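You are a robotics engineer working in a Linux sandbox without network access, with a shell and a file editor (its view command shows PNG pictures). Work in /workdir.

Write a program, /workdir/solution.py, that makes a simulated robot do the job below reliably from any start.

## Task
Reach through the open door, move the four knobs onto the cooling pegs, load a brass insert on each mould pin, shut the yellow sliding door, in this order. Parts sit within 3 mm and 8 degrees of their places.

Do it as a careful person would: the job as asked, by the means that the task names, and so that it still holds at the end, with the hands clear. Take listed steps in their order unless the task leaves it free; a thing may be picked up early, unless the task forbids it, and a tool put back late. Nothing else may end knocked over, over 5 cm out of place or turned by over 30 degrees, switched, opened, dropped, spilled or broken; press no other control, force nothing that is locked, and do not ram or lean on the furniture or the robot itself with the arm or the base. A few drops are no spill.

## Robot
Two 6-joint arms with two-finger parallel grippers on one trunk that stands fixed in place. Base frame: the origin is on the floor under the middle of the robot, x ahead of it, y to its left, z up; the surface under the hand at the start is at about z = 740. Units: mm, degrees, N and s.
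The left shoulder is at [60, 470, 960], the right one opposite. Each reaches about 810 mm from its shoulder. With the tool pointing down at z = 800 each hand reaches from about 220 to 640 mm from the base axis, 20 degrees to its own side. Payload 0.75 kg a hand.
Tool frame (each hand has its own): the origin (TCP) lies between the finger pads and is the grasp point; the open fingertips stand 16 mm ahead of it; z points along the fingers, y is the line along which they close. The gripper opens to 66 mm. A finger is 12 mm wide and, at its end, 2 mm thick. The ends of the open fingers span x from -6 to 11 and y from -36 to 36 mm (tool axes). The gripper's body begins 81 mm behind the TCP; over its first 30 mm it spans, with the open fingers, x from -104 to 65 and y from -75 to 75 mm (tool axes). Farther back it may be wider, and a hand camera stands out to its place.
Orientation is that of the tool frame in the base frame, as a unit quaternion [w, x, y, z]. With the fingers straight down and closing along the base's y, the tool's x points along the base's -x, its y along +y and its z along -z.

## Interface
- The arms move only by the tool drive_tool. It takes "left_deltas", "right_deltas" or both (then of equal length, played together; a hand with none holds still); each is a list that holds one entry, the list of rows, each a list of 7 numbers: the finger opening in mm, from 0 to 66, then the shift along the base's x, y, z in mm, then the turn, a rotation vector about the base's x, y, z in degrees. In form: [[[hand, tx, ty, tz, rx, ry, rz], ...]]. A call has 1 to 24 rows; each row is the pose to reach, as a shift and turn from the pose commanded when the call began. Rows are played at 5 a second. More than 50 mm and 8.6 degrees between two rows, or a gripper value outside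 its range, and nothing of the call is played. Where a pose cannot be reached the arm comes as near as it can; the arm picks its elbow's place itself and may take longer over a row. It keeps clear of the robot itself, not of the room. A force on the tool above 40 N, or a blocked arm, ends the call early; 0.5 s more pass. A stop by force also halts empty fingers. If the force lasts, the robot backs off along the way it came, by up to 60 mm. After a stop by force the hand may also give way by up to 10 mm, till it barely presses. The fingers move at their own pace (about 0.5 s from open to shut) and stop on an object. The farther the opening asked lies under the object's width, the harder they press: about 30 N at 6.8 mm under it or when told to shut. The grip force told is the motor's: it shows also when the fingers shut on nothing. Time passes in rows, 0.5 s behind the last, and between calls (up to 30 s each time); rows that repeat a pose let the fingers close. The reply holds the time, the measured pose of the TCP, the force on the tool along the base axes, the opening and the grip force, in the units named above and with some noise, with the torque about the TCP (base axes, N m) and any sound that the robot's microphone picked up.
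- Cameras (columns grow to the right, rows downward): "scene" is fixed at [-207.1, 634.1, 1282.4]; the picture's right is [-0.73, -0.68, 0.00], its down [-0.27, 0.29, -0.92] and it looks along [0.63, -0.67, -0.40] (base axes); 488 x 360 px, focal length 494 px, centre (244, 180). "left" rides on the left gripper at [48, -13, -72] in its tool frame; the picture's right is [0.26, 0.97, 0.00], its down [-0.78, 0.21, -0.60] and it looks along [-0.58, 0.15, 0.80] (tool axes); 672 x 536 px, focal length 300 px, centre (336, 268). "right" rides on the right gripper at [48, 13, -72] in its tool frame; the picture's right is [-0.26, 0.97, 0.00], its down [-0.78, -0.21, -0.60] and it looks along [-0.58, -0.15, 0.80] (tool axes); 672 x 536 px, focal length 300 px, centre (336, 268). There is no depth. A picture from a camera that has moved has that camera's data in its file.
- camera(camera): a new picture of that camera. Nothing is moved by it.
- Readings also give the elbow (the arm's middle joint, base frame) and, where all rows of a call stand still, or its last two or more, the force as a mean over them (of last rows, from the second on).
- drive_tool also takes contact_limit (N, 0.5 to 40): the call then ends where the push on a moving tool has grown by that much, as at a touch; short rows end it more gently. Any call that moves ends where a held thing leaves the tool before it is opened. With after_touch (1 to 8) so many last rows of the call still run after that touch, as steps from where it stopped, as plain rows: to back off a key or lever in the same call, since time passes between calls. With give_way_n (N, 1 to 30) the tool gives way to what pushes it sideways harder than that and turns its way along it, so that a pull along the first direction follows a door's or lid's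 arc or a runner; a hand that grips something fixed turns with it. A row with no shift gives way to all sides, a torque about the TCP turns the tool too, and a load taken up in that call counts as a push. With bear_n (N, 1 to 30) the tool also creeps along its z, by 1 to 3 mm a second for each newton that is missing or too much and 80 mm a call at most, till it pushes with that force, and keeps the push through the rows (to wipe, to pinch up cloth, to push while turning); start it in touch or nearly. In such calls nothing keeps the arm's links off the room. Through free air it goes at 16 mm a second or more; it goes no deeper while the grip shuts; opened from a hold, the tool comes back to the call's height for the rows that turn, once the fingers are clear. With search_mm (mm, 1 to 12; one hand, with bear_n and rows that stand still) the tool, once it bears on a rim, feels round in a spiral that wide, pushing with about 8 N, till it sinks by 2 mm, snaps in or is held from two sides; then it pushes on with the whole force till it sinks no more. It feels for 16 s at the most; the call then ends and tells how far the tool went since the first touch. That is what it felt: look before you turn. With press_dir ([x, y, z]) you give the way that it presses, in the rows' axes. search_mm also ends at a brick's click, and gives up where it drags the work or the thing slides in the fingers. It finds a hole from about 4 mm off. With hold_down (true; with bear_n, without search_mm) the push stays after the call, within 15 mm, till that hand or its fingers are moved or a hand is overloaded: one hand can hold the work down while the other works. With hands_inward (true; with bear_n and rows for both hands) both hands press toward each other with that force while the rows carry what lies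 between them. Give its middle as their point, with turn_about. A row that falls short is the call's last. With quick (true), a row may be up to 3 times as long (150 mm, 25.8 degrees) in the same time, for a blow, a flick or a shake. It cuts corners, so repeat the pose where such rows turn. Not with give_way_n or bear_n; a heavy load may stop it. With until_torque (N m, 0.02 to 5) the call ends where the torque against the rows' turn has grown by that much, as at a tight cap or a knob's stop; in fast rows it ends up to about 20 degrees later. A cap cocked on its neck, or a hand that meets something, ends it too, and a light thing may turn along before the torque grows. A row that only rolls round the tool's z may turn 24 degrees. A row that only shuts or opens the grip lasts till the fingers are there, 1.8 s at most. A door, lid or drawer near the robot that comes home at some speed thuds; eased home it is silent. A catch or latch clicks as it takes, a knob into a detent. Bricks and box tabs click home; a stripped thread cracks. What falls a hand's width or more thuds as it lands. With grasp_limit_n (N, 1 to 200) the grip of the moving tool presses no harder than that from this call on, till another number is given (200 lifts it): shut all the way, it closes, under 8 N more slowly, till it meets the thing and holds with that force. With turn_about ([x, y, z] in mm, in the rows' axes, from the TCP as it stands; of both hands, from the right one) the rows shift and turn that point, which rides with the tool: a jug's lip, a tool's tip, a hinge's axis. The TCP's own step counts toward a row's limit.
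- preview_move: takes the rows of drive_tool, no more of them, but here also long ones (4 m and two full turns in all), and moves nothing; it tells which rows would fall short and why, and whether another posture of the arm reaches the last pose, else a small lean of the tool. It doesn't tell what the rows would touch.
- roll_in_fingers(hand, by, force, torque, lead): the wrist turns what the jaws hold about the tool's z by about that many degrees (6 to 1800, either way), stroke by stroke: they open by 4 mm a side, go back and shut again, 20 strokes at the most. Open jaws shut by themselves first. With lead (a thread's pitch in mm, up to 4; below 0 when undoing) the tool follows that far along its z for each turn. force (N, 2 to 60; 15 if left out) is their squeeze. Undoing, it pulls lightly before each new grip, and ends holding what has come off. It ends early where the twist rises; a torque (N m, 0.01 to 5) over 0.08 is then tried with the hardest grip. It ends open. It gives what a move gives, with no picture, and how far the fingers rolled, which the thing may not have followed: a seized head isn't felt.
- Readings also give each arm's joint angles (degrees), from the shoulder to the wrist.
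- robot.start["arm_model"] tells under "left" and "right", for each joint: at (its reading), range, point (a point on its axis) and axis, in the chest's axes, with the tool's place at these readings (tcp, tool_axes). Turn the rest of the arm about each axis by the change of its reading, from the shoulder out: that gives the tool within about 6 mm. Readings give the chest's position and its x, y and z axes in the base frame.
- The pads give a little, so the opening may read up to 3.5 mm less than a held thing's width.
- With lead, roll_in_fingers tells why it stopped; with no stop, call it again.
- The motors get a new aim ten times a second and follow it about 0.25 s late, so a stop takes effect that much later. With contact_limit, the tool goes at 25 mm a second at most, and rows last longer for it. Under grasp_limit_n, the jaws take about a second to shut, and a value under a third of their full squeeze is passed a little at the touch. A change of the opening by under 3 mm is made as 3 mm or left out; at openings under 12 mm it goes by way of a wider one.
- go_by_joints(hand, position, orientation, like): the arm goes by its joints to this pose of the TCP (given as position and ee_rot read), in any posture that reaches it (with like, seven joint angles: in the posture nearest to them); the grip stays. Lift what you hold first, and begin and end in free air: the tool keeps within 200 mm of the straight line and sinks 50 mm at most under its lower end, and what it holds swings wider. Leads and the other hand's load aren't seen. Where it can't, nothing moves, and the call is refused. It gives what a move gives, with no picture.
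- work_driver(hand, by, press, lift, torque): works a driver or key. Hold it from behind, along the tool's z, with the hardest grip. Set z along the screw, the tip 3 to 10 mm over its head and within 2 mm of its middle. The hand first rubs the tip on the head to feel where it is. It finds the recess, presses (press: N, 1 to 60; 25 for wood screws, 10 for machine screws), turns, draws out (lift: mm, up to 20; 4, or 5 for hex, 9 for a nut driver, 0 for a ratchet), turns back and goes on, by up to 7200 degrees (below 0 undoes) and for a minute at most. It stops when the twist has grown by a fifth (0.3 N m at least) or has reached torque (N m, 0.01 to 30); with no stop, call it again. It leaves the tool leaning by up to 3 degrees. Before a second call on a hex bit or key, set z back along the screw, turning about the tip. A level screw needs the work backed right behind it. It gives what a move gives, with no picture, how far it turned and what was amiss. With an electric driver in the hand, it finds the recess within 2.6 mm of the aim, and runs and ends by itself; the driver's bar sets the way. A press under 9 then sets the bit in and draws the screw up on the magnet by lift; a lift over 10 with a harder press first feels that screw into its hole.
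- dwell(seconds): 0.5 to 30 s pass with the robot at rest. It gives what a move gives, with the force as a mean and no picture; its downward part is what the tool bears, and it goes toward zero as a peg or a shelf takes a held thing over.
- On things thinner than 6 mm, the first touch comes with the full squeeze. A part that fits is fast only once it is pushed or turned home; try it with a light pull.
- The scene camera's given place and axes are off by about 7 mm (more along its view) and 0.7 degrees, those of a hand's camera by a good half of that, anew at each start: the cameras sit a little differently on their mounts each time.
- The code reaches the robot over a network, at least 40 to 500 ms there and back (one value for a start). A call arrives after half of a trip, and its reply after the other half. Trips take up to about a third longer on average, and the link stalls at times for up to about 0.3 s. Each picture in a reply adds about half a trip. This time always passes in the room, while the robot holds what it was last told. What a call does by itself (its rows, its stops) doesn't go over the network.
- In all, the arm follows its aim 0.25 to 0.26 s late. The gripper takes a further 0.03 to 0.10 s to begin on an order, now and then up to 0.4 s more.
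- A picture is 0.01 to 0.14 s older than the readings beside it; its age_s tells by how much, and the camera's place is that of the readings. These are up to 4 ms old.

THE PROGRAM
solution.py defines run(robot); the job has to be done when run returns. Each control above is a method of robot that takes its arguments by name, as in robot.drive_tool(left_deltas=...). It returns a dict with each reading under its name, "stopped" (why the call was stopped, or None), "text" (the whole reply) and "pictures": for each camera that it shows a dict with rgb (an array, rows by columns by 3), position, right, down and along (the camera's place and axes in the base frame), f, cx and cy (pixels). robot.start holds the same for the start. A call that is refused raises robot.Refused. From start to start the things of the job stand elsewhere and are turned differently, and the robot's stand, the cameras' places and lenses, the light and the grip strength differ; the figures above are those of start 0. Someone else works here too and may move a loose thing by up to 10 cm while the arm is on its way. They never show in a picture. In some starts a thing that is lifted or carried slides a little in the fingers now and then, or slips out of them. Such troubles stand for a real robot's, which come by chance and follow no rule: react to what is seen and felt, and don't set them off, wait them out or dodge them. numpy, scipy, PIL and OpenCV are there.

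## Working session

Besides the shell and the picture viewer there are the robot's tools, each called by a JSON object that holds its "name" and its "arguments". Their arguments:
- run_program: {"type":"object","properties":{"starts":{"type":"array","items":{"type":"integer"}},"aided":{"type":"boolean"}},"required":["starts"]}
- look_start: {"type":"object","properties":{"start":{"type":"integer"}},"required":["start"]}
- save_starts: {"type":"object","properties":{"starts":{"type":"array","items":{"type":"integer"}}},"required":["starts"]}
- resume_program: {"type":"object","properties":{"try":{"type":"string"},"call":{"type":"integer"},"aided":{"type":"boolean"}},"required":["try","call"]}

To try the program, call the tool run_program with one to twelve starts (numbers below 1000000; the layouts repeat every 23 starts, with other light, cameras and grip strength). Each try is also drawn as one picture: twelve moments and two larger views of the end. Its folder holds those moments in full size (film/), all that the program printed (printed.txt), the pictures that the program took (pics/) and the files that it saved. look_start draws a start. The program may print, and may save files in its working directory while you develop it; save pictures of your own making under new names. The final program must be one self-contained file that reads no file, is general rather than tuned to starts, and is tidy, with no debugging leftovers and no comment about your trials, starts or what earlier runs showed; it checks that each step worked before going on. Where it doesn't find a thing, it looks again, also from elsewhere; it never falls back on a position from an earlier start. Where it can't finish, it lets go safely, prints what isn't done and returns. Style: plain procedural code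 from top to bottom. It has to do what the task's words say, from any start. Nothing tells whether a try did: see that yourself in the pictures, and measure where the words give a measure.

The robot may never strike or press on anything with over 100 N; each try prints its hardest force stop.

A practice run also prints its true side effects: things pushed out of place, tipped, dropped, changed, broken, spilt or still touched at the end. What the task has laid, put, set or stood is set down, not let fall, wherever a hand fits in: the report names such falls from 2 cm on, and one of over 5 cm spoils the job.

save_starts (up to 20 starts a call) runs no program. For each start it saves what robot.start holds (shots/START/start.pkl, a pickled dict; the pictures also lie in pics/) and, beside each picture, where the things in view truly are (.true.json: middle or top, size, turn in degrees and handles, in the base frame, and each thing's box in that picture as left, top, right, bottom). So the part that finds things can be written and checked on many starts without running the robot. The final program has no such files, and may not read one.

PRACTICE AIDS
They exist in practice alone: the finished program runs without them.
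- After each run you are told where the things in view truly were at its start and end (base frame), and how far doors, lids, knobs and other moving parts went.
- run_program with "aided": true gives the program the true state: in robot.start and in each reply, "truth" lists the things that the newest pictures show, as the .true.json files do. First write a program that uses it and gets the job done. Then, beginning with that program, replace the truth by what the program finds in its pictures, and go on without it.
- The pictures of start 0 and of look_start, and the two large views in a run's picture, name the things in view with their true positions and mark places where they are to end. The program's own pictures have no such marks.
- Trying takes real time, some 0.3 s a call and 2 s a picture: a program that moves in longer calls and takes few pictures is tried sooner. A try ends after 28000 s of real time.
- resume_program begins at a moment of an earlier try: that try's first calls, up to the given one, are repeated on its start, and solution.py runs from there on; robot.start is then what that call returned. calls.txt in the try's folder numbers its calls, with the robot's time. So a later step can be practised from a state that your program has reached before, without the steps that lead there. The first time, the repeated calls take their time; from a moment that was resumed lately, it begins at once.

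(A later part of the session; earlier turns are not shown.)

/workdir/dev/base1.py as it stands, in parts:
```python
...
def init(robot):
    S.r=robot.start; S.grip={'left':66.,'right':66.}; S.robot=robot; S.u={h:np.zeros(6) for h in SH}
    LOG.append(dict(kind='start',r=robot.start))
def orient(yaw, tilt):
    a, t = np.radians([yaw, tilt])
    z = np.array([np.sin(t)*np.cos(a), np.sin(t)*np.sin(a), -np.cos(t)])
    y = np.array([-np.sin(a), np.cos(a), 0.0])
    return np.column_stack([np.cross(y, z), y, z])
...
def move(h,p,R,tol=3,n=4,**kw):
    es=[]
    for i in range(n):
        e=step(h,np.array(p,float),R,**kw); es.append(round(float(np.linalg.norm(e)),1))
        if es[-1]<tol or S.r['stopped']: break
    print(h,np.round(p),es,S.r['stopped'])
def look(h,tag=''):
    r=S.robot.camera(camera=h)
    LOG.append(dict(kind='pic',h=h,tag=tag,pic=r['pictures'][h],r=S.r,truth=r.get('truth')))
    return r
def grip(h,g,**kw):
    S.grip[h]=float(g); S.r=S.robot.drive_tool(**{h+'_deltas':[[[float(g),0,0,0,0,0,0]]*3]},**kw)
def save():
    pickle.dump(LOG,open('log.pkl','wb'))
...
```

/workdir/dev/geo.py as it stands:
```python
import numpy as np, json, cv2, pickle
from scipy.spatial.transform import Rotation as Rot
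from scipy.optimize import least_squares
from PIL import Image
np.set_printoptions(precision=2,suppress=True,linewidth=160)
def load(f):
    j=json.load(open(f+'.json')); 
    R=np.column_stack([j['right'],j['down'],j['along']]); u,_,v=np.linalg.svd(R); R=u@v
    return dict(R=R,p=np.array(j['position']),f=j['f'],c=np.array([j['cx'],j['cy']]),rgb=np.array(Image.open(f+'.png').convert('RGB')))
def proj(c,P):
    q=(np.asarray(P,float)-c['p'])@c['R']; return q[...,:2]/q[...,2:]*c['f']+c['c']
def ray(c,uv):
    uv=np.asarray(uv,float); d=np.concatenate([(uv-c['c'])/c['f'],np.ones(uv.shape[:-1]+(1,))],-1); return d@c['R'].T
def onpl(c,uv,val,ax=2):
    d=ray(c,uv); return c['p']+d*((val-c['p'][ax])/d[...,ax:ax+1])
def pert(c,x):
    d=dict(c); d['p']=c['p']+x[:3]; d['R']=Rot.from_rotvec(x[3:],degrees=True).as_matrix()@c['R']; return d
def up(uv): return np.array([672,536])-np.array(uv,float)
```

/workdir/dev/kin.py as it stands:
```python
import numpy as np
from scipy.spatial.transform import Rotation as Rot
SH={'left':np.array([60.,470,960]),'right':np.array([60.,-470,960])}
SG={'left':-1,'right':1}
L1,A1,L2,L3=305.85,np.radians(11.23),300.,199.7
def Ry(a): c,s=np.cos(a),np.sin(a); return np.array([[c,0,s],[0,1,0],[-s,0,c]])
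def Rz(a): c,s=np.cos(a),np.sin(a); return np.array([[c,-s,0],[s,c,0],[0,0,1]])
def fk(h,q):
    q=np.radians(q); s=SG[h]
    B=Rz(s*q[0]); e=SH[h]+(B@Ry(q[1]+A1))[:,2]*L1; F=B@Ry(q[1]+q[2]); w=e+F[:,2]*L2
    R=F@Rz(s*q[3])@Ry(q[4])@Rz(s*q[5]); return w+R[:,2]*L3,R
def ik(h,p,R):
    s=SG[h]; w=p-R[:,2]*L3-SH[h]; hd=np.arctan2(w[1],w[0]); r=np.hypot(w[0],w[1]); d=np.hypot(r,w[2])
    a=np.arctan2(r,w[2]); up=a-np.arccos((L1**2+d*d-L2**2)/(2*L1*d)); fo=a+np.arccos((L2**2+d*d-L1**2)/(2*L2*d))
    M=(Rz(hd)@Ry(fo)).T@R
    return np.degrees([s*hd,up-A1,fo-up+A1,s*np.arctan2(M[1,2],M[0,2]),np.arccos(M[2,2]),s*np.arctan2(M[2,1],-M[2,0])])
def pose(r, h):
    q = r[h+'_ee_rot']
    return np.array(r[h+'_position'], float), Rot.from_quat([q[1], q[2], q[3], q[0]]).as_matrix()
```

View /workdir/pics/p.png

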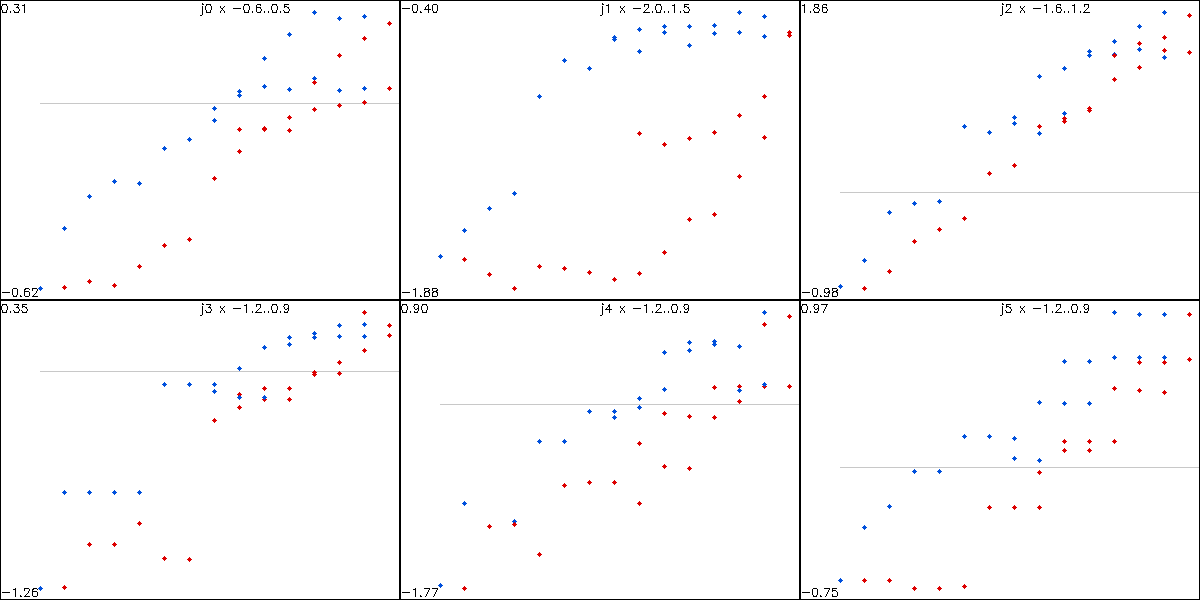

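```bash
cd /workdir/dev; cat > t5.py <<'E'
from kin import *
import pickle,sys
np.set_printoptions(precision=2,suppress=True,linewidth=200,sign=' ',floatmode='fixed')
D=pickle.load(open('../runs/007_start6/d.pkl','rb'))
for j in [5,0]:
  S=[d for d in D if d[0]==j]
  for a,b in zip(S[8:24],S[9:]):
    print(j,b[2]-a[2],pose(b[3],'left')[0]-pose(a[3],'left')[0],b[3]['left_wrist_force'],b[3]['left_wrist_torque'])
E
python3 t5.py
```

```text
5 [ 0.01  0.07 -0.15 -0.24  0.19  0.02] [ 0.40  0.30  0.00] [0.2, -0.1, -0.1] [0.05, 0.06, 0.0]
5 [-0.07 -0.02  0.05  0.28 -0.07 -0.57] [ 0.00  0.00  0.00] [0.4, 0.7, -0.3] [0.06, 0.06, 0.0]
5 [ 0.00  0.00  0.00  0.00  0.00  0.00] [ 0.00  0.00  0.00] [-0.5, 2.1, -0.2] [0.0, 0.0, -0.01]
5 [ 0.01  0.01 -0.04 -0.00  0.03  0.01] [ 0.00 -0.10  0.10] [-0.2, 0.7, 0.0] [0.01, -0.01, 0.02]
5 [ 0.03 -0.04  0.10 -0.12 -0.13 -0.22] [ 0.00  0.00  0.00] [0.2, -0.4, 1.1] [0.03, 0.1, 0.01]
5 [ 0.01  0.02 -0.03 -0.00  0.01  0.01] [ 0.00 -0.10  0.00] [1.3, -0.2, 0.6] [0.04, 0.07, 0.0]
5 [ 0.00  0.00  0.00  0.00  0.00  0.00] [ 0.00  0.00  0.00] [-0.1, -0.3, 0.5] [0.05, 0.03, 0.01]
5 [ 0.02  0.03 -0.06 -0.07  0.08 -0.22] [ 0.00  0.00  0.00] [-0.1, -0.5, 1.1] [0.05, 0.04, 0.03]
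5 [ 0.00  0.00  0.00  0.00  0.00  0.00] [ 0.00  0.00  0.00] [0.1, -0.8, 1.2] [0.05, 0.03, 0.04]
5 [ 0.02  0.03 -0.06 -0.07  0.08 -0.22] [ 0.00  0.00  0.00] [0.1, 0.0, 0.1] [0.05, 0.08, 0.02]
5 [-0.01  0.01 -0.01  0.04  0.02 -0.13] [ 0.00  0.00  0.00] [0.3, -0.3, -0.3] [0.09, 0.06, -0.02]
5 [-0.02 -0.00  0.00  0.09 -0.00 -0.33] [ 0.00  0.00  0.00] [-0.3, -0.6, 0.1] [0.04, 0.03, 0.02]
5 [ 0.00  0.00  0.00  0.00  0.00  0.00] [ 0.00  0.00  0.00] [0.3, -0.5, 0.5] [0.08, 0.04, 0.0]
5 [ 0.00  0.00  0.00  0.00  0.00  0.00] [ 0.00  0.00  0.00] [1.7, -0.4, 0.3] [0.02, 0.04, -0.03]
5 [ 0.01 -0.02  0.05  0.13 -0.07 -0.05] [-0.30 -0.30  0.00] [-0.8, 0.3, 0.1] [0.05, -0.09, 0.04]
5 [ 0.00  0.00  0.00  0.00  0.00  0.00] [ 0.00  0.00  0.00] [-1.2, 1.6, 0.1] [0.01, -0.08, -0.03]
0 [ 0.04  0.01 -0.07 -0.12  0.12 -0.01] [-0.10  0.00  0.20] [4.4, -5.2, -0.3] [0.09, 0.02, -0.02]
0 [-0.04 -0.04  0.06  0.20 -0.08 -0.29] [-0.10 -0.10  0.10] [3.5, -4.0, -0.7] [0.06, -0.04, -0.03]
0 [ 0.01 -0.07  0.04 -0.45  0.29  0.64] [ 0.20  1.50  0.00] [2.6, -3.0, -1.0] [0.09, 0.09, -0.01]
0 [-0.03 -0.03  0.03  0.10 -0.17 -0.13] [ 0.30 -0.30  0.40] [3.1, -5.5, -1.3] [0.12, 0.07, -0.01]
0 [-0.08  0.03 -0.04  0.01 -0.08 -0.20] [ 0.90  0.20  0.10] [2.3, -3.3, -0.8] [0.12, 0.02, -0.03]
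0 [-0.06 -0.02 -0.00  0.04  0.02 -0.08] [ 0.40  0.40  0.20] [2.5, -3.2, -0.9] [0.08, 0.0, -0.01]
0 [-0.03 -0.11  0.17 -0.05 -0.17 -0.01] [ 0.20  0.40  0.20] [2.9, -3.6, -0.6] [0.07, -0.03, 0.0]
0 [-0.12  0.01 -0.12 -0.19  0.41  0.39] [ 0.80  1.70  0.00] [0.5, 1.0, -1.9] [-0.13, -0.03, 0.02]
0 [ 0.01 -0.07  0.10 -0.05 -0.15 -0.02] [ 0.10  0.00  0.30] [-0.5, 0.3, -2.0] [-0.09, -0.06, -0.02]
0 [-0.05  0.01 -0.06  0.03  0.05 -0.06] [ 0.40  0.20  0.20] [1.4, -1.8, -1.7] [-0.06, -0.04, 0.04]
0 [-0.11  0.02 -0.09  0.02  0.09  0.04] [ 0.90  0.60  0.30] [2.3, -1.7, -1.9] [-0.08, -0.04, 0.0]
0 [-0.20 -0.03  0.08  0.30 -0.14 -0.08] [ 1.00  0.70  0.00] [3.1, -4.4, -0.8] [0.11, 0.01, -0.04]
0 [ 0.00 -0.02 -0.01 -0.07  0.18  0.04] [-0.20  0.50  0.00] [-1.5, 2.2, -3.0] [-0.08, -0.08, -0.01]
0 [ 0.02  0.03 -0.23 -0.01  0.20  0.03] [ 0.10 -0.40  0.90] [-2.3, 2.0, -2.8] [-0.14, -0.04, 0.01]
0 [-0.01 -0.08  0.13  0.08 -0.19 -0.05] [ 0.00 -0.10  0.30] [-1.7, 2.5, -2.2] [-0.11, -0.02, 0.0]
0 [ 0.06  0.03 -0.09 -0.04  0.06  0.08] [-0.30 -0.50  0.20] [0.9, -0.1, -2.2] [-0.07, -0.02, 0.0]
```

```bash
cd /workdir/dev; cat >> geo.py <<'E'
def cam(p):
    R=np.column_stack([p['right'],p['down'],p['along']]); u,_,v=np.linalg.svd(R)
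    return dict(R=u@v,p=np.array(p['position'],float),f=p['f'],c=np.array([p['cx'],p['cy']],float),rgb=np.array(p['rgb']))
def pics(run): return [e for e in pickle.load(open(f'/workdir/runs/{run}/log.pkl','rb')) if e['kind']=='pic']
def sheet(ims,out,cols=4,scale=.5,rot=True):
    ims=[cv2.resize(np.ascontiguousarray(m[::-1,::-1] if rot else m),None,fx=scale,fy=scale,interpolation=cv2.INTER_AREA if scale<1 else cv2.INTER_CUBIC) for m in ims]
    for i,m in enumerate(ims): cv2.putText(m,str(i),(3,16),0,.6,(255,0,0),2)
    h=max(m.shape[0] for m in ims);w=max(m.shape[1] for m in ims)
    W=np.zeros((h*((len(ims)+cols-1)//cols),w*cols,3),np.uint8)
    for i,m in enumerate(ims): W[h*(i//cols):h*(i//cols)+m.shape[0],w*(i%cols):w*(i%cols)+m.shape[1]]=m
    Image.fromarray(W).save('/workdir/pics/'+out)
E
python3 -c "
from geo import *
P=pics('006_start6'); print(len(P)); sheet([e['pic']['rgb'] for e in P],'m.png',6,.39)"
```

```text
32
```

View /workdir/pics/m.png

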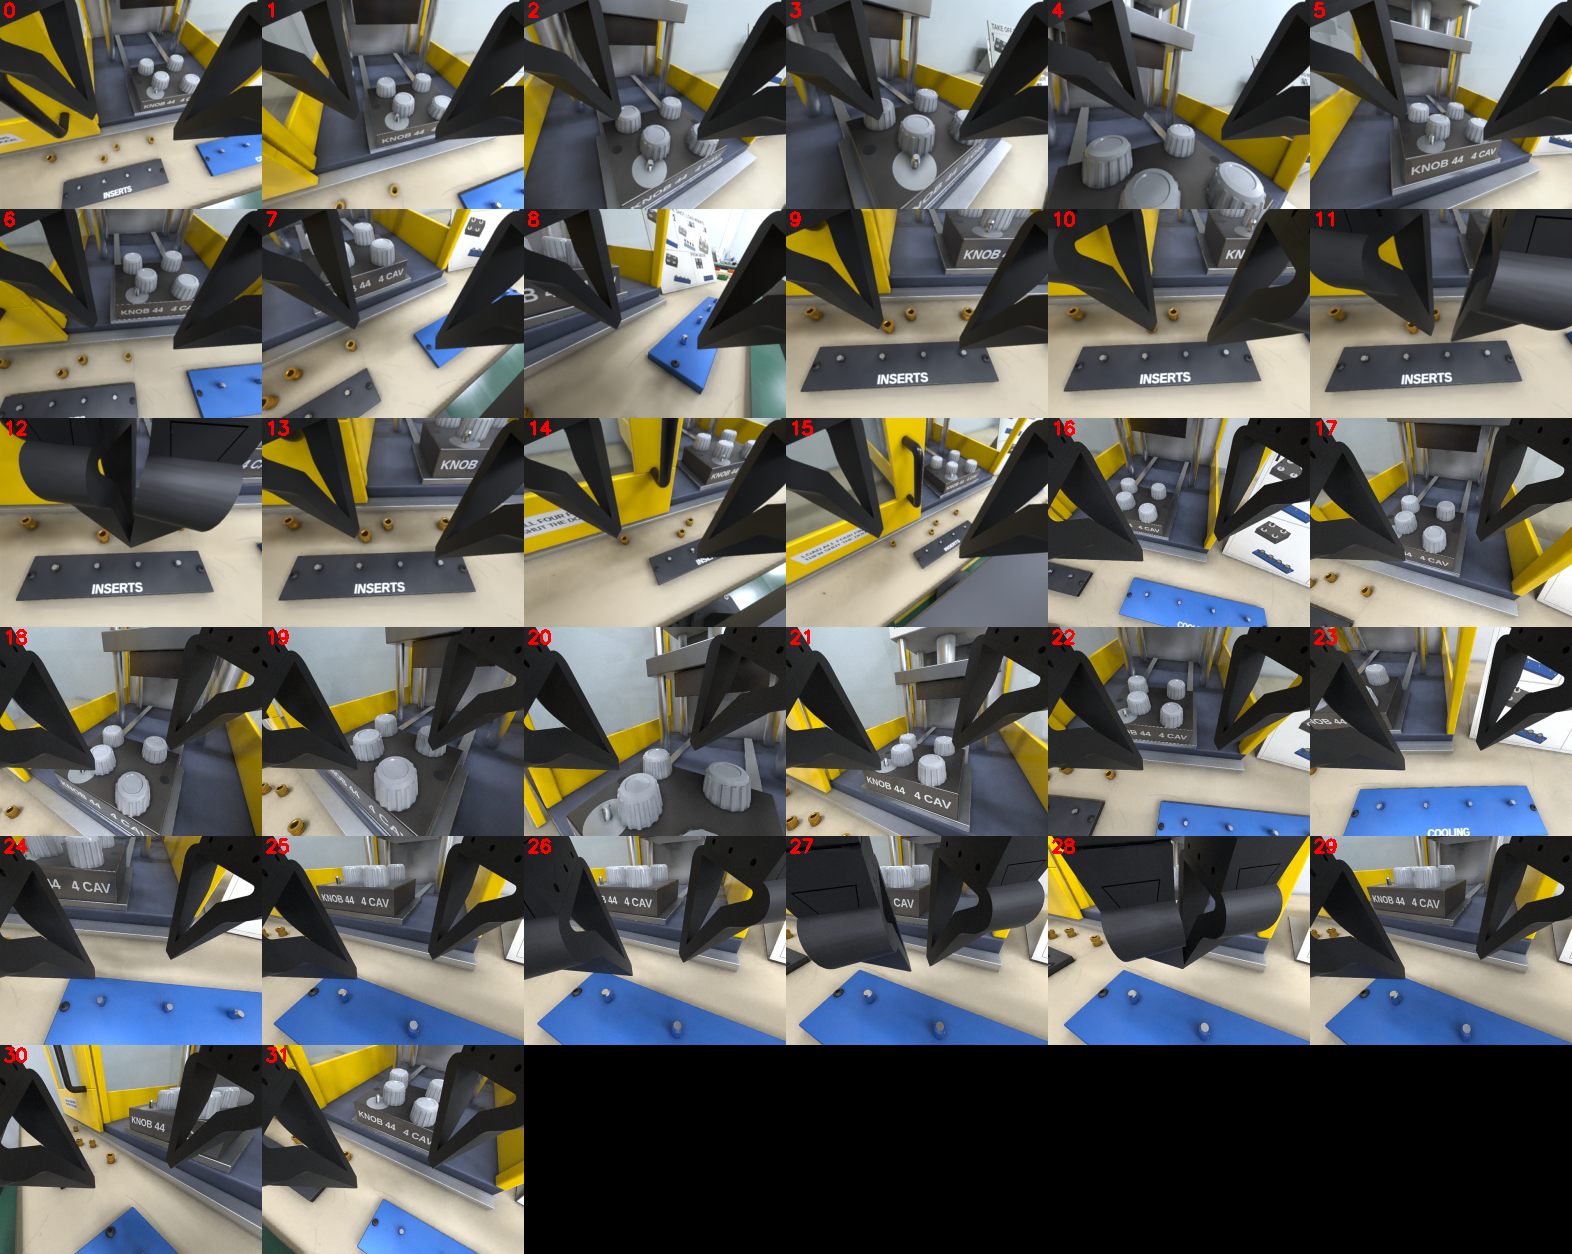

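```bash
cd /workdir/dev; cat >> geo.py <<'E'
def segs(c,minlen=25):
    g=cv2.cvtColor(c['rgb'],cv2.COLOR_RGB2GRAY); g=(255*(g/255.)**.6).astype(np.uint8)
    L=cv2.createLineSegmentDetector().detect(g)[0].reshape(-1,2,2).astype(float)+0.5
    return L[np.linalg.norm(L[:,0]-L[:,1],axis=1)>minlen]
def manh(c):
    L=segs(c); ln=np.linalg.norm(L[:,0]-L[:,1],axis=1)
    d=ray(c,L); n=np.cross(d[:,0],d[:,1]); n/=np.linalg.norm(n,axis=1)[:,None]
    rng=np.random.default_rng(0); W=rng.uniform(-6,6,(20000,3)); Rs=Rot.from_rotvec(W,degrees=True).as_matrix()
    e=np.abs(np.einsum('kij,nj->kni',Rs,n)).min(2); sc=(np.exp(-(e/0.008)**2)*ln).sum(1); w=W[sc.argmax()]
    for s in [.008,.004,.003]:
        w=least_squares(lambda w:np.abs(Rot.from_rotvec(w,degrees=True).apply(n)).min(1)*np.minimum(ln,120)/60,w,loss='cauchy',f_scale=s).x
    return w
E
cat > t6.py <<'E'
from geo import *
from kin import *
for run in ['006_start6','006_start1']:
  for i,e in enumerate(pics(run)):
    if e['tag']=='fingers': continue
    c=cam(e['pic']); w=manh(c); h=e['h']; p,R=pose(e['r'],h)
    print(i,h,np.array(e['r'][h+'_joint angles']).round(),w,R.T@w)
E
python3 t6.py
```

```text
0 left [55. 15.  0. 86.  0. 79. 30.] [-0.42  0.98 -2.16] [0.79 0.71 2.16]
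1 left [55. 27.  0. 76. -5. 69. 28.] [ 0.26  0.73 -1.96] [0.45 0.76 1.91]
2 left [51. 32.  0. 71. -4. 58. 13.] [ 0.4   0.43 -1.86] [0.62 0.59 1.76]
3 left [50. 32.  0. 78. -0. 45. -0.] [ 0.37  0.17 -1.78] [0.65 0.38 1.66]
4 left [51. 36.  0. 74. -7. 33. 11.] [ 0.81 -0.22 -1.39] [0.3  0.42 1.54]
5 left [ 60.  18.   0. 100. -28.  32.  45.] [ 1.05 -0.17 -1.24] [-0.08  0.44  1.58]
6 left [58. 31.  0. 72. -0. 77. 40.] [ 0.11  0.94 -1.96] [0.19 0.91 1.96]
7 left [64. 36.  0. 71.  1. 73. 20.] [-0.05  1.01 -1.99] [0.73 0.73 1.97]
8 left [66. 34.  0. 91. -0. 30. -0.] [ 0.44 -0.01 -1.45] [0.45 0.4  1.39]
9 left [ 56.  21.   0. 107.   0.  51.  39.] [-0.1   0.71 -1.67] [0.29 0.67 1.66]
14 left [ 44.  -5.   0. 127.  -0.  57.  10.] [-0.34  0.54 -1.87] [0.6  0.25 1.87]
15 left [ 45. -21.   0. 123.  -0.  78.  -0.] [-0.31  0.98 -1.95] [0.89 0.47 1.95]
16 right [54. 12.  0. 91. -0. 78. 31.] [-2.78 -1.89  3.09] [ 3.31 -0.69 -3.07]
17 right [54. 24.  0. 81. -5. 67. 28.] [-3.02 -2.05  3.15] [ 3.04 -0.47 -3.72]
18 right [50. 28.  0. 76. -5. 56. 13.] [-3.34 -2.01  3.15] [ 2.56  0.5  -4.28]
19 right [48. 29.  0. 84. -0. 42. -0.] [-3.37 -1.96  3.6 ] [ 1.85  1.2  -4.83]
20 right [50. 33.  0. 79. -8. 30. 12.] [-3.6  -2.32  3.37] [ 1.25  0.8  -5.25]
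21 right [ 58.  15.   0. 104. -29.  31.  46.] [-3.25 -2.55  3.56] [ 1.29 -0.36 -5.29]
22 right [57. 27.  0. 78. -0. 75. 40.] [-2.48 -1.97  3.29] [ 2.93 -1.22 -3.28]
23 right [ 50.  11.   0. 107.   0.  62.  40.] [-2.68 -1.63  3.97] [ 2.91 -1.17 -3.97]
24 right [ 55.  27.   0. 100.   0.  53.  40.] [-2.4  -1.65  4.41] [ 2.75 -0.97 -4.4 ]
25 right [ 57.  19.   0. 121. -20.  24.  41.] [-2.64 -1.92  4.68] [ 1.45 -0.15 -5.51]
30 right [ 59.  23.   0. 110.  -0.  23.   1.] [-2.57 -2.02  4.64] [ 0.81  1.15 -5.5 ]
31 right [59. 30.  0. 82. -0. 68. 20.] [-2.52 -2.05  3.58] [ 3.24 -0.03 -3.58]
0 left [ 45.   0.   0. 105.   0.  75.  30.] [-3.21  0.77 -0.48] [ 3.3  -0.13  0.5 ]
1 left [48. 13.  0. 98. -5. 61. 29.] [-2.82  0.74 -0.27] [ 2.9  -0.3  -0.23]
2 left [44. 18.  0. 94. -5. 49. 14.] [-2.64  0.18 -0.03] [ 2.2  -1.26 -0.76]
3 left [ 42.  20.   0. 100.   0.  36.  -0.] [-2.38 -0.33  0.58] [ 1.14 -1.85 -1.18]
4 left [ 44.  23.   0.  96. -10.  24.  14.] [-2.16 -0.17  0.54] [ 0.93 -1.46 -1.42]
5 left [ 53.   6.   0. 119. -34.  28.  53.] [-1.75  0.85  0.39] [ 1.37 -0.02 -1.43]
6 left [51. 16.  0. 96. -0. 68. 40.] [-3.03  1.22 -0.12] [3.2  0.65 0.13]
7 left [58. 20.  0. 99.  0. 61. 20.] [-3.01  1.18  0.22] [ 3.1  -0.9  -0.22]
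8 left [ 61.  22.   0. 114.   0.  19.  -0.] [-2.15 -0.12  1.32] [ 0.3  -1.93 -1.59]
9 left [ 46.  11.   0. 125.  -0.  45.  40.] [-2.63  0.31  1.01] [ 2.65  0.07 -1.  ]
14 left [ 26. -15.   0. 139.   0.  57.  10.] [-3.11 -0.72  0.45] [ 2.79 -1.55 -0.43]
15 left [ 45. -21.   0. 123.   0.  78.  -0.] [-3.51  0.81 -0.71] [ 3.05 -1.91  0.7 ]
16 right [60. 28.  0. 64.  0. 87. 30.] [-0.89 -1.38  0.38] [ 1.46 -0.74 -0.39]
17 right [60. 42.  0. 49. -5. 80. 27.] [-0.86 -1.08  0.35] [ 1.22 -0.44 -0.57]
18 right [56. 48.  0. 40. -4. 72. 11.] [-1.02 -1.    0.3 ] [ 1.24  0.02 -0.76]
19 right [54. 46.  0. 54. -0. 56.  0.] [-0.65 -0.94  0.74] [ 0.74 -0.02 -1.14]
20 right [55. 51.  0. 47. -6. 45.  9.] [-1.02 -0.92  0.65] [ 0.68  0.16 -1.35]
21 right [ 64.  29.   0.  82. -23.  39.  39.] [-0.7  -0.92  0.98] [ 0.36 -0.29 -1.45]
22 right [62. 49.  0. 38. -1. 92. 40.] [-0.52 -1.05  0.29] [ 0.87 -0.78 -0.3 ]
23 right [58. 25.  0. 86. -0. 70. 40.] [-0.84 -1.1   0.92] [ 1.14 -0.79 -0.91]
24 right [61. 40.  0. 75.  0. 64. 40.] [-0.83 -0.84  1.  ] [ 1.08 -0.47 -1.  ]
25 right [ 64.  30.   0. 100. -14.  33.  34.] [-0.61 -0.83  1.41] [ 0.48 -0.24 -1.66]
30 right [64. 36.  0. 86. -1. 33.  1.] [-0.69 -0.96  1.33] [ 0.48  0.19 -1.7 ]
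31 right [64. 50.  0. 45. -0. 85. 20.] [-0.81 -1.24  0.4 ] [ 1.45 -0.33 -0.39]
```

```bash
cd /workdir/dev; cat >> geo.py <<'E'
ANG=np.linspace(0,2*np.pi,48,endpoint=False)
def rings(prof,c0,axis=(0,0,1)):
    a=np.array(axis,float); e1=np.cross(a,[0.3,0.9,0.1]); e1/=np.linalg.norm(e1); e2=np.cross(a,e1)
    circ=np.outer(np.cos(ANG),e1)+np.outer(np.sin(ANG),e2)
    return np.concatenate([c0+a*z+circ*r for r,z in prof])
def outline(c,P,step=3):
    uv=proj(c,P); i=cv2.convexHull(uv.astype(np.float32),returnPoints=False)[:,0]; i=np.r_[i,i[0]]
    s=np.r_[0,np.cumsum(np.linalg.norm(np.diff(uv[i],axis=0),axis=1))]; t=np.arange(0,s[-1],step)
    Q=np.column_stack([np.interp(t,s,P[i,k]) for k in range(3)]); q=proj(c,Q); d=np.roll(q,-1,0)-np.roll(q,1,0)
    n=np.column_stack([d[:,1],-d[:,0]]); n/=np.linalg.norm(n,axis=1)[:,None]
    return Q,n*np.sign(((q-q.mean(0))*n).sum())
def samp(F,uv):
    sh=uv.shape[:-1]; uv=(uv.reshape(len(uv),-1,2)-0.5).astype(np.float32)
    v=cv2.remap(F,uv[...,0],uv[...,1],cv2.INTER_LINEAR,borderMode=cv2.BORDER_REPLICATE); return v.reshape(sh+F.shape[2:])
def draw(im,uv,col=(255,0,255),s=1):
    for u in uv*s:
        if 0<=u[0]<im.shape[1] and 0<=u[1]<im.shape[0]: im[int(u[1]),int(u[0])]=col
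E
cat > t7.py <<'E'
from geo import *
from kin import *
from scipy.optimize import minimize
KN=[(22,0),(19,23),(15.5,28)]
out=[];ims=[]
for run,M,loose in [('006_start6',[475,-10.4],[458,14]),('006_start1',[475,90.2],[439,72])]:
  K=[t['centre'] for t in pickle.load(open(f'../runs/{run}/log.pkl','rb'))[0]['r']['truth'] if 'knob' in t['name']]
  for i,e in enumerate(pics(run)):
    if e['tag'] not in('mould','high'): continue
    c=cam(e['pic']); c=pert(c,np.r_[0,0,0,manh(c)])
    F=cv2.GaussianBlur(np.log(cv2.cvtColor(c['rgb'],cv2.COLOR_RGB2GRAY)+15.).astype(np.float32),(0,0),1)
    O=[outline(c,rings(KN,np.array([k[0],k[1],835.]))) for k in K]; Q=np.concatenate([o[0] for o in O]); n=np.concatenate([o[1] for o in O])
    def sc(x,w):
        uv=proj(dict(c,p=c['p']+x),Q); return -np.clip(samp(F,uv-n*w)-samp(F,uv+n*w),-.2,.5).mean()
    X=np.random.default_rng(0).normal(size=(2500,3))*10; x=X[np.argmin([sc(x,4) for x in X])]
    for w in [3,1.5]: x=minimize(sc,x,args=(w,),method='Nelder-Mead',options=dict(initial_simplex=x+np.vstack([np.zeros(3),np.eye(3)*2]))).x
    c['p']=c['p']+x; print(i,x,sc(np.zeros(3),1.5)); out.append((run,i,c['p']-np.r_[M,0],c['R'],segs(c,15),c['f']))
    if i in(3,19):
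        uv=proj(c,Q); im=cv2.resize(c['rgb'],None,fx=2,fy=2,interpolation=cv2.INTER_CUBIC); draw(im,uv,s=2); ims.append(im[50:650,330:1030])
pickle.dump(out,open('cams.pkl','wb')); sheet(ims,'m.png',2,1)
E
python3 t7.py
```

```text
0 [2.86 9.18 1.7 ] -0.36949086
1 [4.58 6.6  0.56] -0.34558925
2 [6.1  6.18 0.34] -0.29258147
3 [ 7.09  4.83 -0.25] -0.25727326
4 [ 7.24  5.61 -0.42] -0.23709147
5 [ 7.53  6.82 -1.17] -0.2917064
6 [4.63 6.19 0.64] -0.3663251
16 [ 3.5  -2.63  3.84] -0.44575185
17 [ 2.13 -2.27  3.48] -0.429695
18 [ 0.82 -1.92  3.58] -0.42635867
19 [ 0.36 -1.84  3.4 ] -0.40763453
20 [-1.92 -1.85  2.4 ] -0.1844656
21 [-0.61 -2.89  3.95] -0.40421897
22 [ 2.91 -3.44  2.8 ] -0.42762363
0 [-7.09 -0.7   6.96] -0.38636616
1 [-6.27  0.44  5.57] -0.41313884
2 [-5.3   2.67  4.87] -0.39537472
3 [-4.09  3.71  4.33] -0.32794005
4 [-4.23  5.41  4.38] -0.1658129
5 [-7.9   2.21  3.96] -0.37781194
6 [-5.25 -0.72  7.75] -0.45307747
16 [-3.03  1.9  -9.85] -0.4497388
17 [-0.75  3.08 -8.74] -0.40423796
18 [ 0.1   4.67 -8.29] -0.3917646
19 [-0.11  4.87 -8.77] -0.2769461
20 [ 0.72  7.08 -6.97] -0.27655733
21 [ 0.88  5.6  -6.29] -0.37782508
22 [-0.95  1.59 -9.71] -0.46899375
```

View /workdir/pics/m.png

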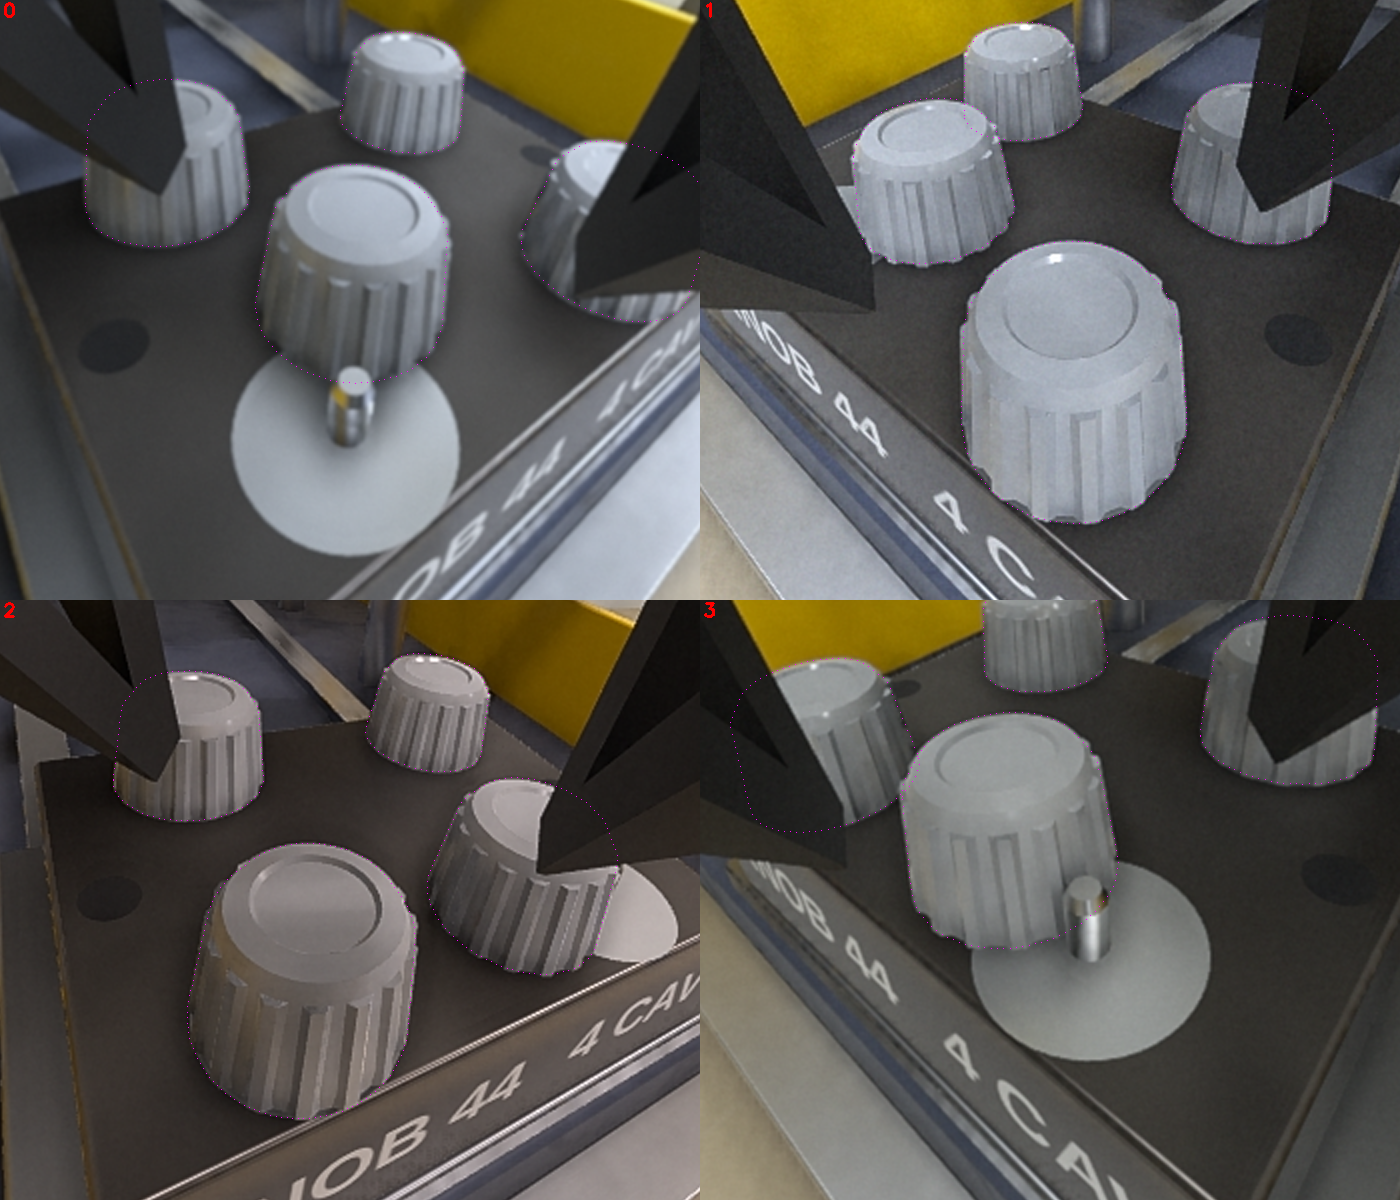

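```bash
cd /workdir/dev; cat > t8.py <<'E'
from geo import *
from scipy.ndimage import maximum_filter
C=pickle.load(open('cams.pkl','rb'))
rng={0:(-200,330),1:(-260,330),2:(730,1150)}
for ax in range(3):
    o=[k for k in range(3) if k!=ax]
    A,B=np.meshgrid(np.arange(*rng[o[0]],.5),np.arange(*rng[o[1]],.5),indexing='ij'); acc=np.zeros(A.shape); S=[]
    for run,i,p,R,L,f in C:
        c=dict(R=R,p=p,f=f,c=np.array([336,268.])); d=ray(c,L); n=np.cross(d[:,0],d[:,1]); n/=np.linalg.norm(n,axis=1)[:,None]
        ln=np.linalg.norm(L[:,0]-L[:,1],axis=1); ok=(abs(n[:,ax])<.012)&(ln>25)&(np.argmin(abs(n),1)==ax)
        v=np.zeros(A.shape); ang=np.arctan2(B-p[o[1]],A-p[o[0]]); 
        for dd,l in zip(d[ok],ln[ok]):
            m=dd.mean(0); a=np.arctan2(m[o[1]],m[o[0]]); S.append((p,dd,a,l))
            v=np.maximum(v,np.exp(-(((ang-a+np.pi)%(2*np.pi)-np.pi)/.005)**2)*min(l,80)/80)
        acc+=v
    pk=np.argwhere((acc==maximum_filter(acc,13))&(acc>3.5)); pk=pk[np.argsort(-acc[tuple(pk.T)])][:22]
    print('along','xyz'[ax])
    for a,b in pk:
        x=np.array([A[a,b],B[a,b]]); ex=[];an=[]
        for p,dd,t,l in S:
            r=x-p[o]
            if abs((np.arctan2(r[1],r[0])-t+np.pi)%(2*np.pi)-np.pi)<.005: ex+=list(p[ax]+dd[:,ax]*np.linalg.norm(r)/np.linalg.norm(dd[:,o],axis=1)); an.append(t)
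        print('  ',x,'%.1f'%acc[a,b],np.percentile(ex,[8,92]).round(),'span %.0f'%np.degrees(np.ptp(np.unwrap(an))))
E
python3 t8.py
```

```text
along x
   [201.  777.5] 21.8 [-35. 369.] span 53
   [-90.  784.5] 19.7 [130. 383.] span 61
   [201.  857.5] 19.6 [-17. 321.] span 62
   [-70. 784.] 19.3 [130. 384.] span 62
   [ 70. 784.] 18.6 [126. 383.] span 65
   [ 90.5 784. ] 18.0 [115. 382.] span 65
   [-200.5  778. ] 17.2 [-40. 361.] span 48
   [-201.5  857.5] 15.8 [-19. 301.] span 57
   [210.  858.5] 14.8 [ 20. 300.] span 37
   [-101.  772.] 12.8 [-56. 414.] span 41
   [183.5 866.5] 11.0 [ -4. 275.] span 67
   [ 91.5 756. ] 10.7 [ 22. 451.] span 45
   [102. 771.] 10.7 [-39. 413.] span 43
   [-101.5  742. ] 10.6 [-40. 500.] span 40
   [233.  847.5] 10.5 [ 45. 351.] span 49
   [238.5 845.5] 9.9 [ 38. 361.] span 50
   [ 84.  833.5] 9.9 [-61.  63.] span 67
   [-85.5 762.5] 9.9 [-31. 438.] span 56
   [-100.   787.5] 9.8 [-71.  63.] span 20
   [-214.5  853.5] 9.8 [-20. 325.] span 34
   [-83.5 834. ] 9.7 [-61. 233.] span 74
   [-79. 772.] 9.6 [-11. 415.] span 45
along y
   [-69. 753.] 23.8 [-207.  201.] span 32
   [199.5 934. ] 20.5 [-85.  85.] span 18
   [-65.5 776.5] 20.2 [-183.   52.] span 36
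   [-91.5 754.5] 20.1 [-207.  293.] span 35
   [-91.5 750. ] 20.0 [-211.  294.] span 35
   [-69.5 783. ] 18.6 [-165.  108.] span 37
   [-62.5 834.5] 18.2 [-84.  84.] span 45
   [-58.5 761. ] 17.9 [-186.  122.] span 33
   [-61.5 766.5] 17.1 [-188.  103.] span 27
   [-66. 792.] 16.7 [-97.  84.] span 38
   [-62.  740.5] 15.5 [-212.  200.] span 25
   [-75.5 792.5] 15.5 [-163.  117.] span 25
   [195.5 987.5] 15.2 [-80.  82.] span 16
   [-56. 730.] 15.2 [-220.  204.] span 26
   [177.  990.5] 14.8 [-146.  141.] span 18
   [-84.5 735. ] 14.6 [-219.  326.] span 24
   [ 63.5 833. ] 13.1 [-63.  65.] span 17
   [ 177.  1026.5] 10.9 [-150.  108.] span 14
   [-92.5 770. ] 10.2 [-124.  410.] span 25
   [154. 987.] 10.1 [-128.  107.] span 12
   [-78.  849.5] 10.0 [-68.  59.] span 38
   [-96.5 826. ] 10.0 [-148.  221.] span 36
along z
   [ 203. -112.] 12.1 [ 838. 1049.] span 39
   [316. 159.] 11.7 [ 816. 1108.] span 22
   [329.5 166. ] 11.4 [ 819. 1114.] span 20
   [288.5 140. ] 11.1 [ 842. 1004.] span 32
   [265.5 128. ] 10.9 [829. 992.] span 32
   [203.5 112.5] 10.8 [ 840. 1044.] span 39
   [224.5 107. ] 10.5 [ 861. 1043.] span 27
   [ 183. -100.] 10.2 [ 862. 1042.] span 29
   [241.  115.5] 10.0 [849. 987.] span 26
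   [195.5  84. ] 9.9 [894. 990.] span 37
   [ 4.5 -1. ] 9.9 [ 912. 1000.] span 71
   [210.5 116.5] 9.9 [ 854. 1073.] span 30
   [197.5 -84.5] 9.9 [878. 989.] span 40
   [249.5 120. ] 9.8 [ 854. 1049.] span 25
   [ 8. -3.] 9.8 [926. 996.] span 69
   [162. -89.] 9.7 [ 895. 1028.] span 44
   [302. 147.] 9.6 [ 839. 1012.] span 21
   [223.5 124.5] 9.4 [ 844. 1060.] span 37
   [ 318. -161.] 9.3 [ 842. 1128.] span 21
   [192.5 105.5] 9.1 [ 860. 1062.] span 32
   [250.5 126.5] 9.0 [ 850. 1090.] span 35
   [156.  -85.5] 9.0 [ 895. 1028.] span 38
```

```bash
cd /workdir/dev; cat > t9.py <<'E'
from geo import *
from scipy.optimize import minimize
def door(s):
    for c in ['scene','left','right']:
        for t in json.load(open(f'../shots/{s}/pics/000_{c}.true.json'))['things']:
            if 'door' in t['name']: return t['centre']
def box(c,lo,hi,im,col,s):
    for ax in range(3):
        o=[k for k in range(3) if k!=ax]
        for a in (lo,hi):
            for b in (lo,hi):
                P=np.zeros((150,3)); P[:,ax]=np.linspace(lo[ax],hi[ax],150); P[:,o[0]]=a[o[0]]; P[:,o[1]]=b[o[1]]
                P=P[((P-c['p'])@c['R'][:,2])>10]
                if len(P): draw(im,proj(c,P),col,s)
if __name__=='__main__':
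  ims=[]
  for s in [6,13,10,4]:
    c=load(f'../shots/{s}/pics/000_scene'); d=door(s); M=np.array([d[0]+81,d[1]-383.4,0])
    im=cv2.resize(c['rgb'],None,fx=1.6,fy=1.6,interpolation=cv2.INTER_CUBIC)
    for lo,hi in [((-90,175,757),(-72,595,1250)),((-95,-215,1250),(-60,600,1265)),((-65,-215,777),(-45,-190,1250)),((-65,190,777),(-45,215,1250)),((-132,229,870),(-90,241,990)),((-62.5,-84.5,792),(62.5,84.5,835))]:
        box(c,M+lo,M+hi,im,(255,0,255),1.6)
    box(c,(-200,-600,800),(170,600,833),im,(0,255,0),1.6)
    ims.append(im)
  sheet(ims,'m.png',2,1,False)
E
python3 t9.py
```

```text
(no output)
```

View /workdir/pics/m.png

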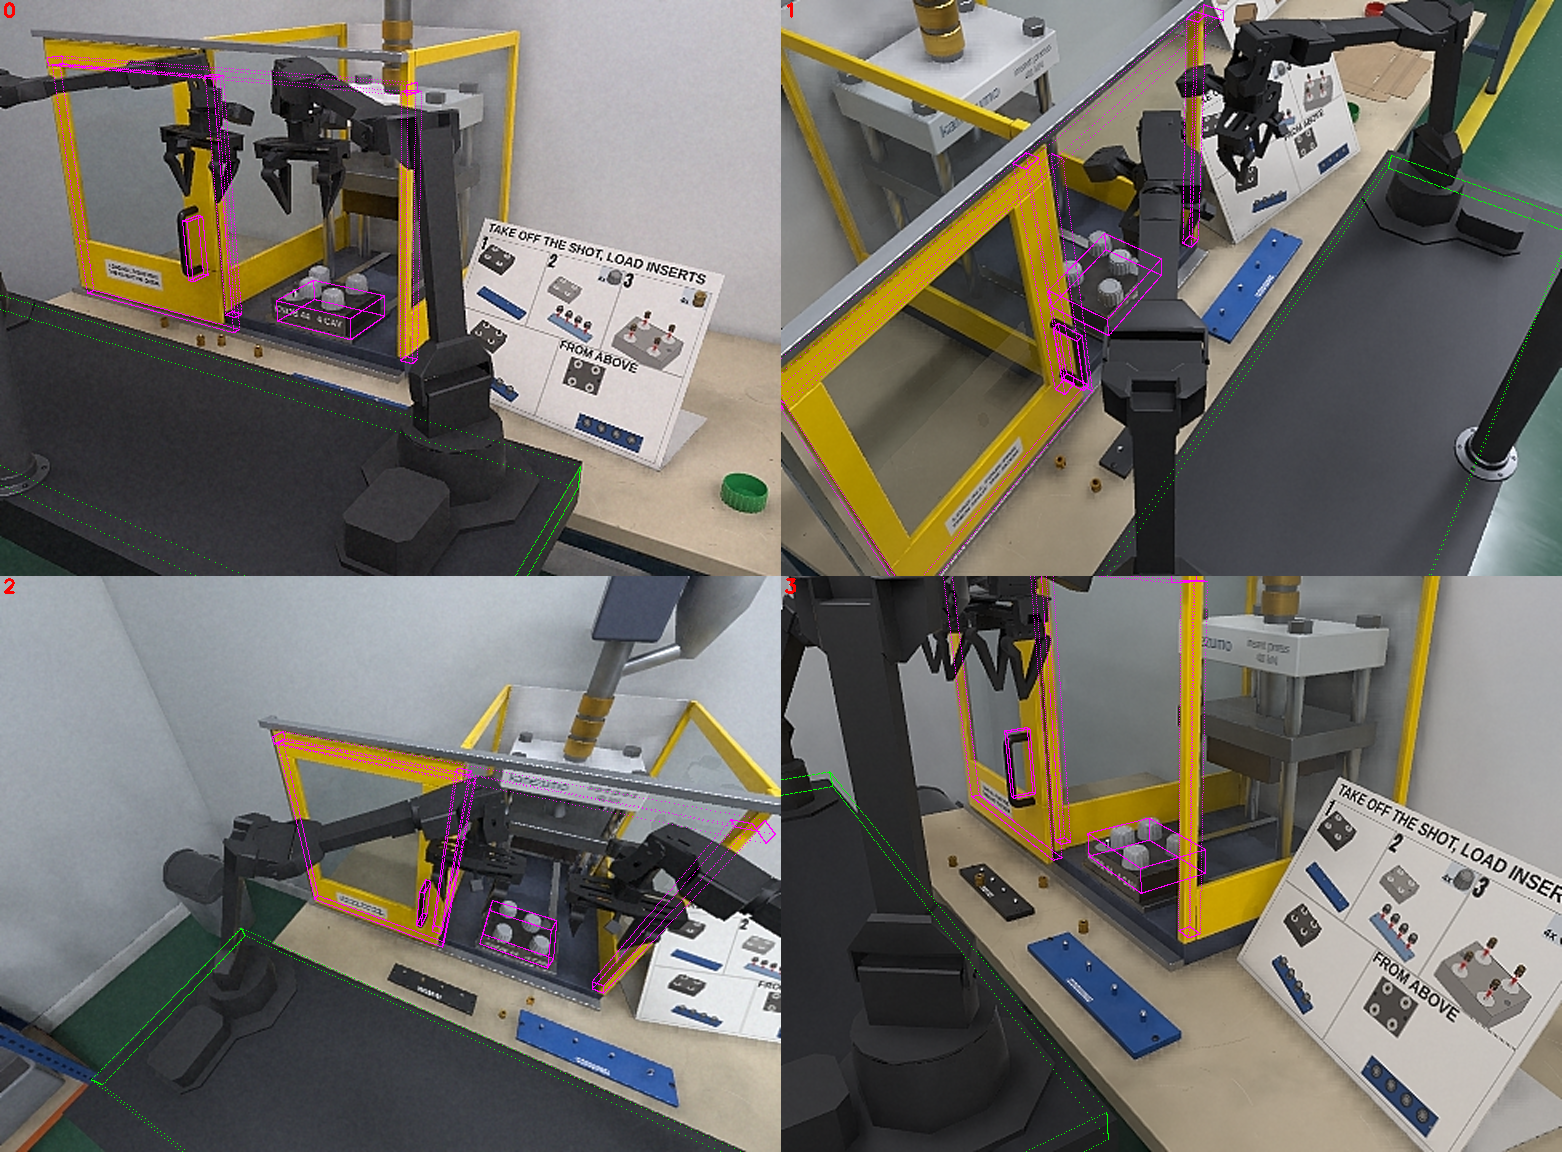

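```bash
cd /workdir/dev; cat > e5.py <<'E'
def run(robot):
    init(robot)
    move('left',[260,200,930],orient(0,0))
    move('right',[250,-200,1000],orient(45,20))
    move('right',[290,-20,1030],orient(90,54)); look('right'); 
    move('left',[260,200,930],orient(-90,0)); look('right')
    move('left',[260,200,930],orient(-45,0)); look('right')
    move('right',[250,-200,1000],orient(45,20))
    move('left',[270,230,930],orient(0,35)); look('left')
    move('left',[270,300,900],orient(-30,25)); look('left')
    move('left',[270,150,900],orient(0,10)); look('left')
    move('left',[300,100,900],orient(-40,0)); look('left')
    move('right',[290,-200,900],orient(0,0)); look('right')
    move('right',[250,-200,860],orient(0,-20)); look('right')
    for g in [66,44,16,0]: grip('right',g); look('right','fingers'); print(S.r['right_finger_gap'])
    move('left',[260,200,860],orient(0,-20)); look('left')
    for g in [66,44,16,0]: grip('left',g); look('left','fingers'); print(S.r['left_finger_gap'])
    save()
E
cat kin.py base1.py e5.py > ../solution.py
```

```text
(no output)
```

{"name": "run_program", "arguments": {"starts": [6]}}

```text
start 6: the program ran to its end; ended at 69 s after 54 calls; force stops 0; side effects: ip door is still touched; picture: runs/008_start6/film.png
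truly, at the start (base frame, mm): fluted knob middle [458.0, 14.0, 849.0], turned -97.0 degrees; brass insert middle [355.0, 304.0, 749.0], turned 125.0 degrees; fluted knob middle [433.0, -54.0, 849.0], turned -90.0 degrees; brass insert middle [327.0, 183.0, 749.0], turned 99.0 degrees; fluted knob middle [517.0, 33.0, 849.0], turned -90.0 degrees; brass insert middle [348.0, 149.0, 749.0], turned 170.0 degrees; fluted knob middle [517.0, -54.0, 849.0], turned -90.0 degrees; brass insert middle [346.0, 59.0, 749.0], turned -19.0 degrees; yellow sliding door middle [394.0, 373.0, 1003.0], slid to 395.0 (shut 0.0, open 395.0)
truly, at the end (base frame, mm): fluted knob middle [458.0, 14.0, 849.0], turned -97.0 degrees; brass insert middle [355.0, 304.0, 749.0], turned 125.0 degrees; fluted knob middle [433.0, -54.0, 849.0], turned -90.0 degrees; brass insert middle [327.0, 183.0, 749.0], turned 99.0 degrees; fluted knob middle [517.0, 33.0, 849.0], turned -90.0 degrees; brass insert middle [348.0, 149.0, 749.0], turned 170.0 degrees; brass insert middle [346.0, 59.0, 749.0], turned -19.0 degrees; yellow sliding door middle [394.0, 373.0, 1003.0], slid to 395.0 (shut 0.0, open 395.0); leaflet middle [477.0, -488.0, 873.0], turned -101.0 degrees
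truly, parts that move: yellow sliding door slides from 0 (shut) to 395 (open) mm: 395 at the start, 395 to 395 on the way, 395 at the end
left [260 200 930] [3.0, 1.7] None
right [ 250 -200 1000] [3.5, 5.7, 5.2, 3.8] None
right [ 290  -20 1030] [4.5, 1.7] None
left [260 200 930] [4.9, 2.8] None
left [260 200 930] [2.7] None
right [ 250 -200 1000] [2.8] None
left [270 230 930] [5.5, 6.6, 4.6, 4.5] None
left [270 300 900] [4.2, 5.9, 6.6, 5.4] None
left [270 150 900] [4.5, 2.2] None
left [300 100 900] [3.1, 1.4] None
right [ 290 -200  900] [2.5] None
right [ 250 -200  860] [2.5] None
66.0
44.0
16.0
0.0
left [260 200 860] [22.0, 22.8] stopped in row 3 (left hand): the arm was blocked (hand on something outside); the commanded pose is now the measured one
66.0
44.0
16.0
0.0
```

```bash
cd /workdir/dev; python3 -c "
from geo import *
from kin import *
P=pics('008_start6'); ims=[]
for e in P[:2]:
    c=cam(e['pic']); c=pert(c,np.r_[2,-2,3,-2.6,-2,4.]); p,R=pose(e['r'],'left'); im=(255*(c['rgb']/255.)**.55).astype(np.uint8); im=cv2.resize(im,None,fx=2,fy=2,interpolation=cv2.INTER_CUBIC)
    k=0 if e is P[0] else 1
    for a in range(-100,101,20):
        for z in range(-200,21,20):
            v=np.zeros(3); v[k]=a; v[2]=z
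            cv2.circle(im,tuple((proj(c,p+R@v)*2).astype(int).tolist()),2,(255,0,0) if a and z else (0,255,0),-1)
    ims.append(im[250:950,330:1030])
sheet(ims,'m.png',2,1)"
```

```text
(no output)
```

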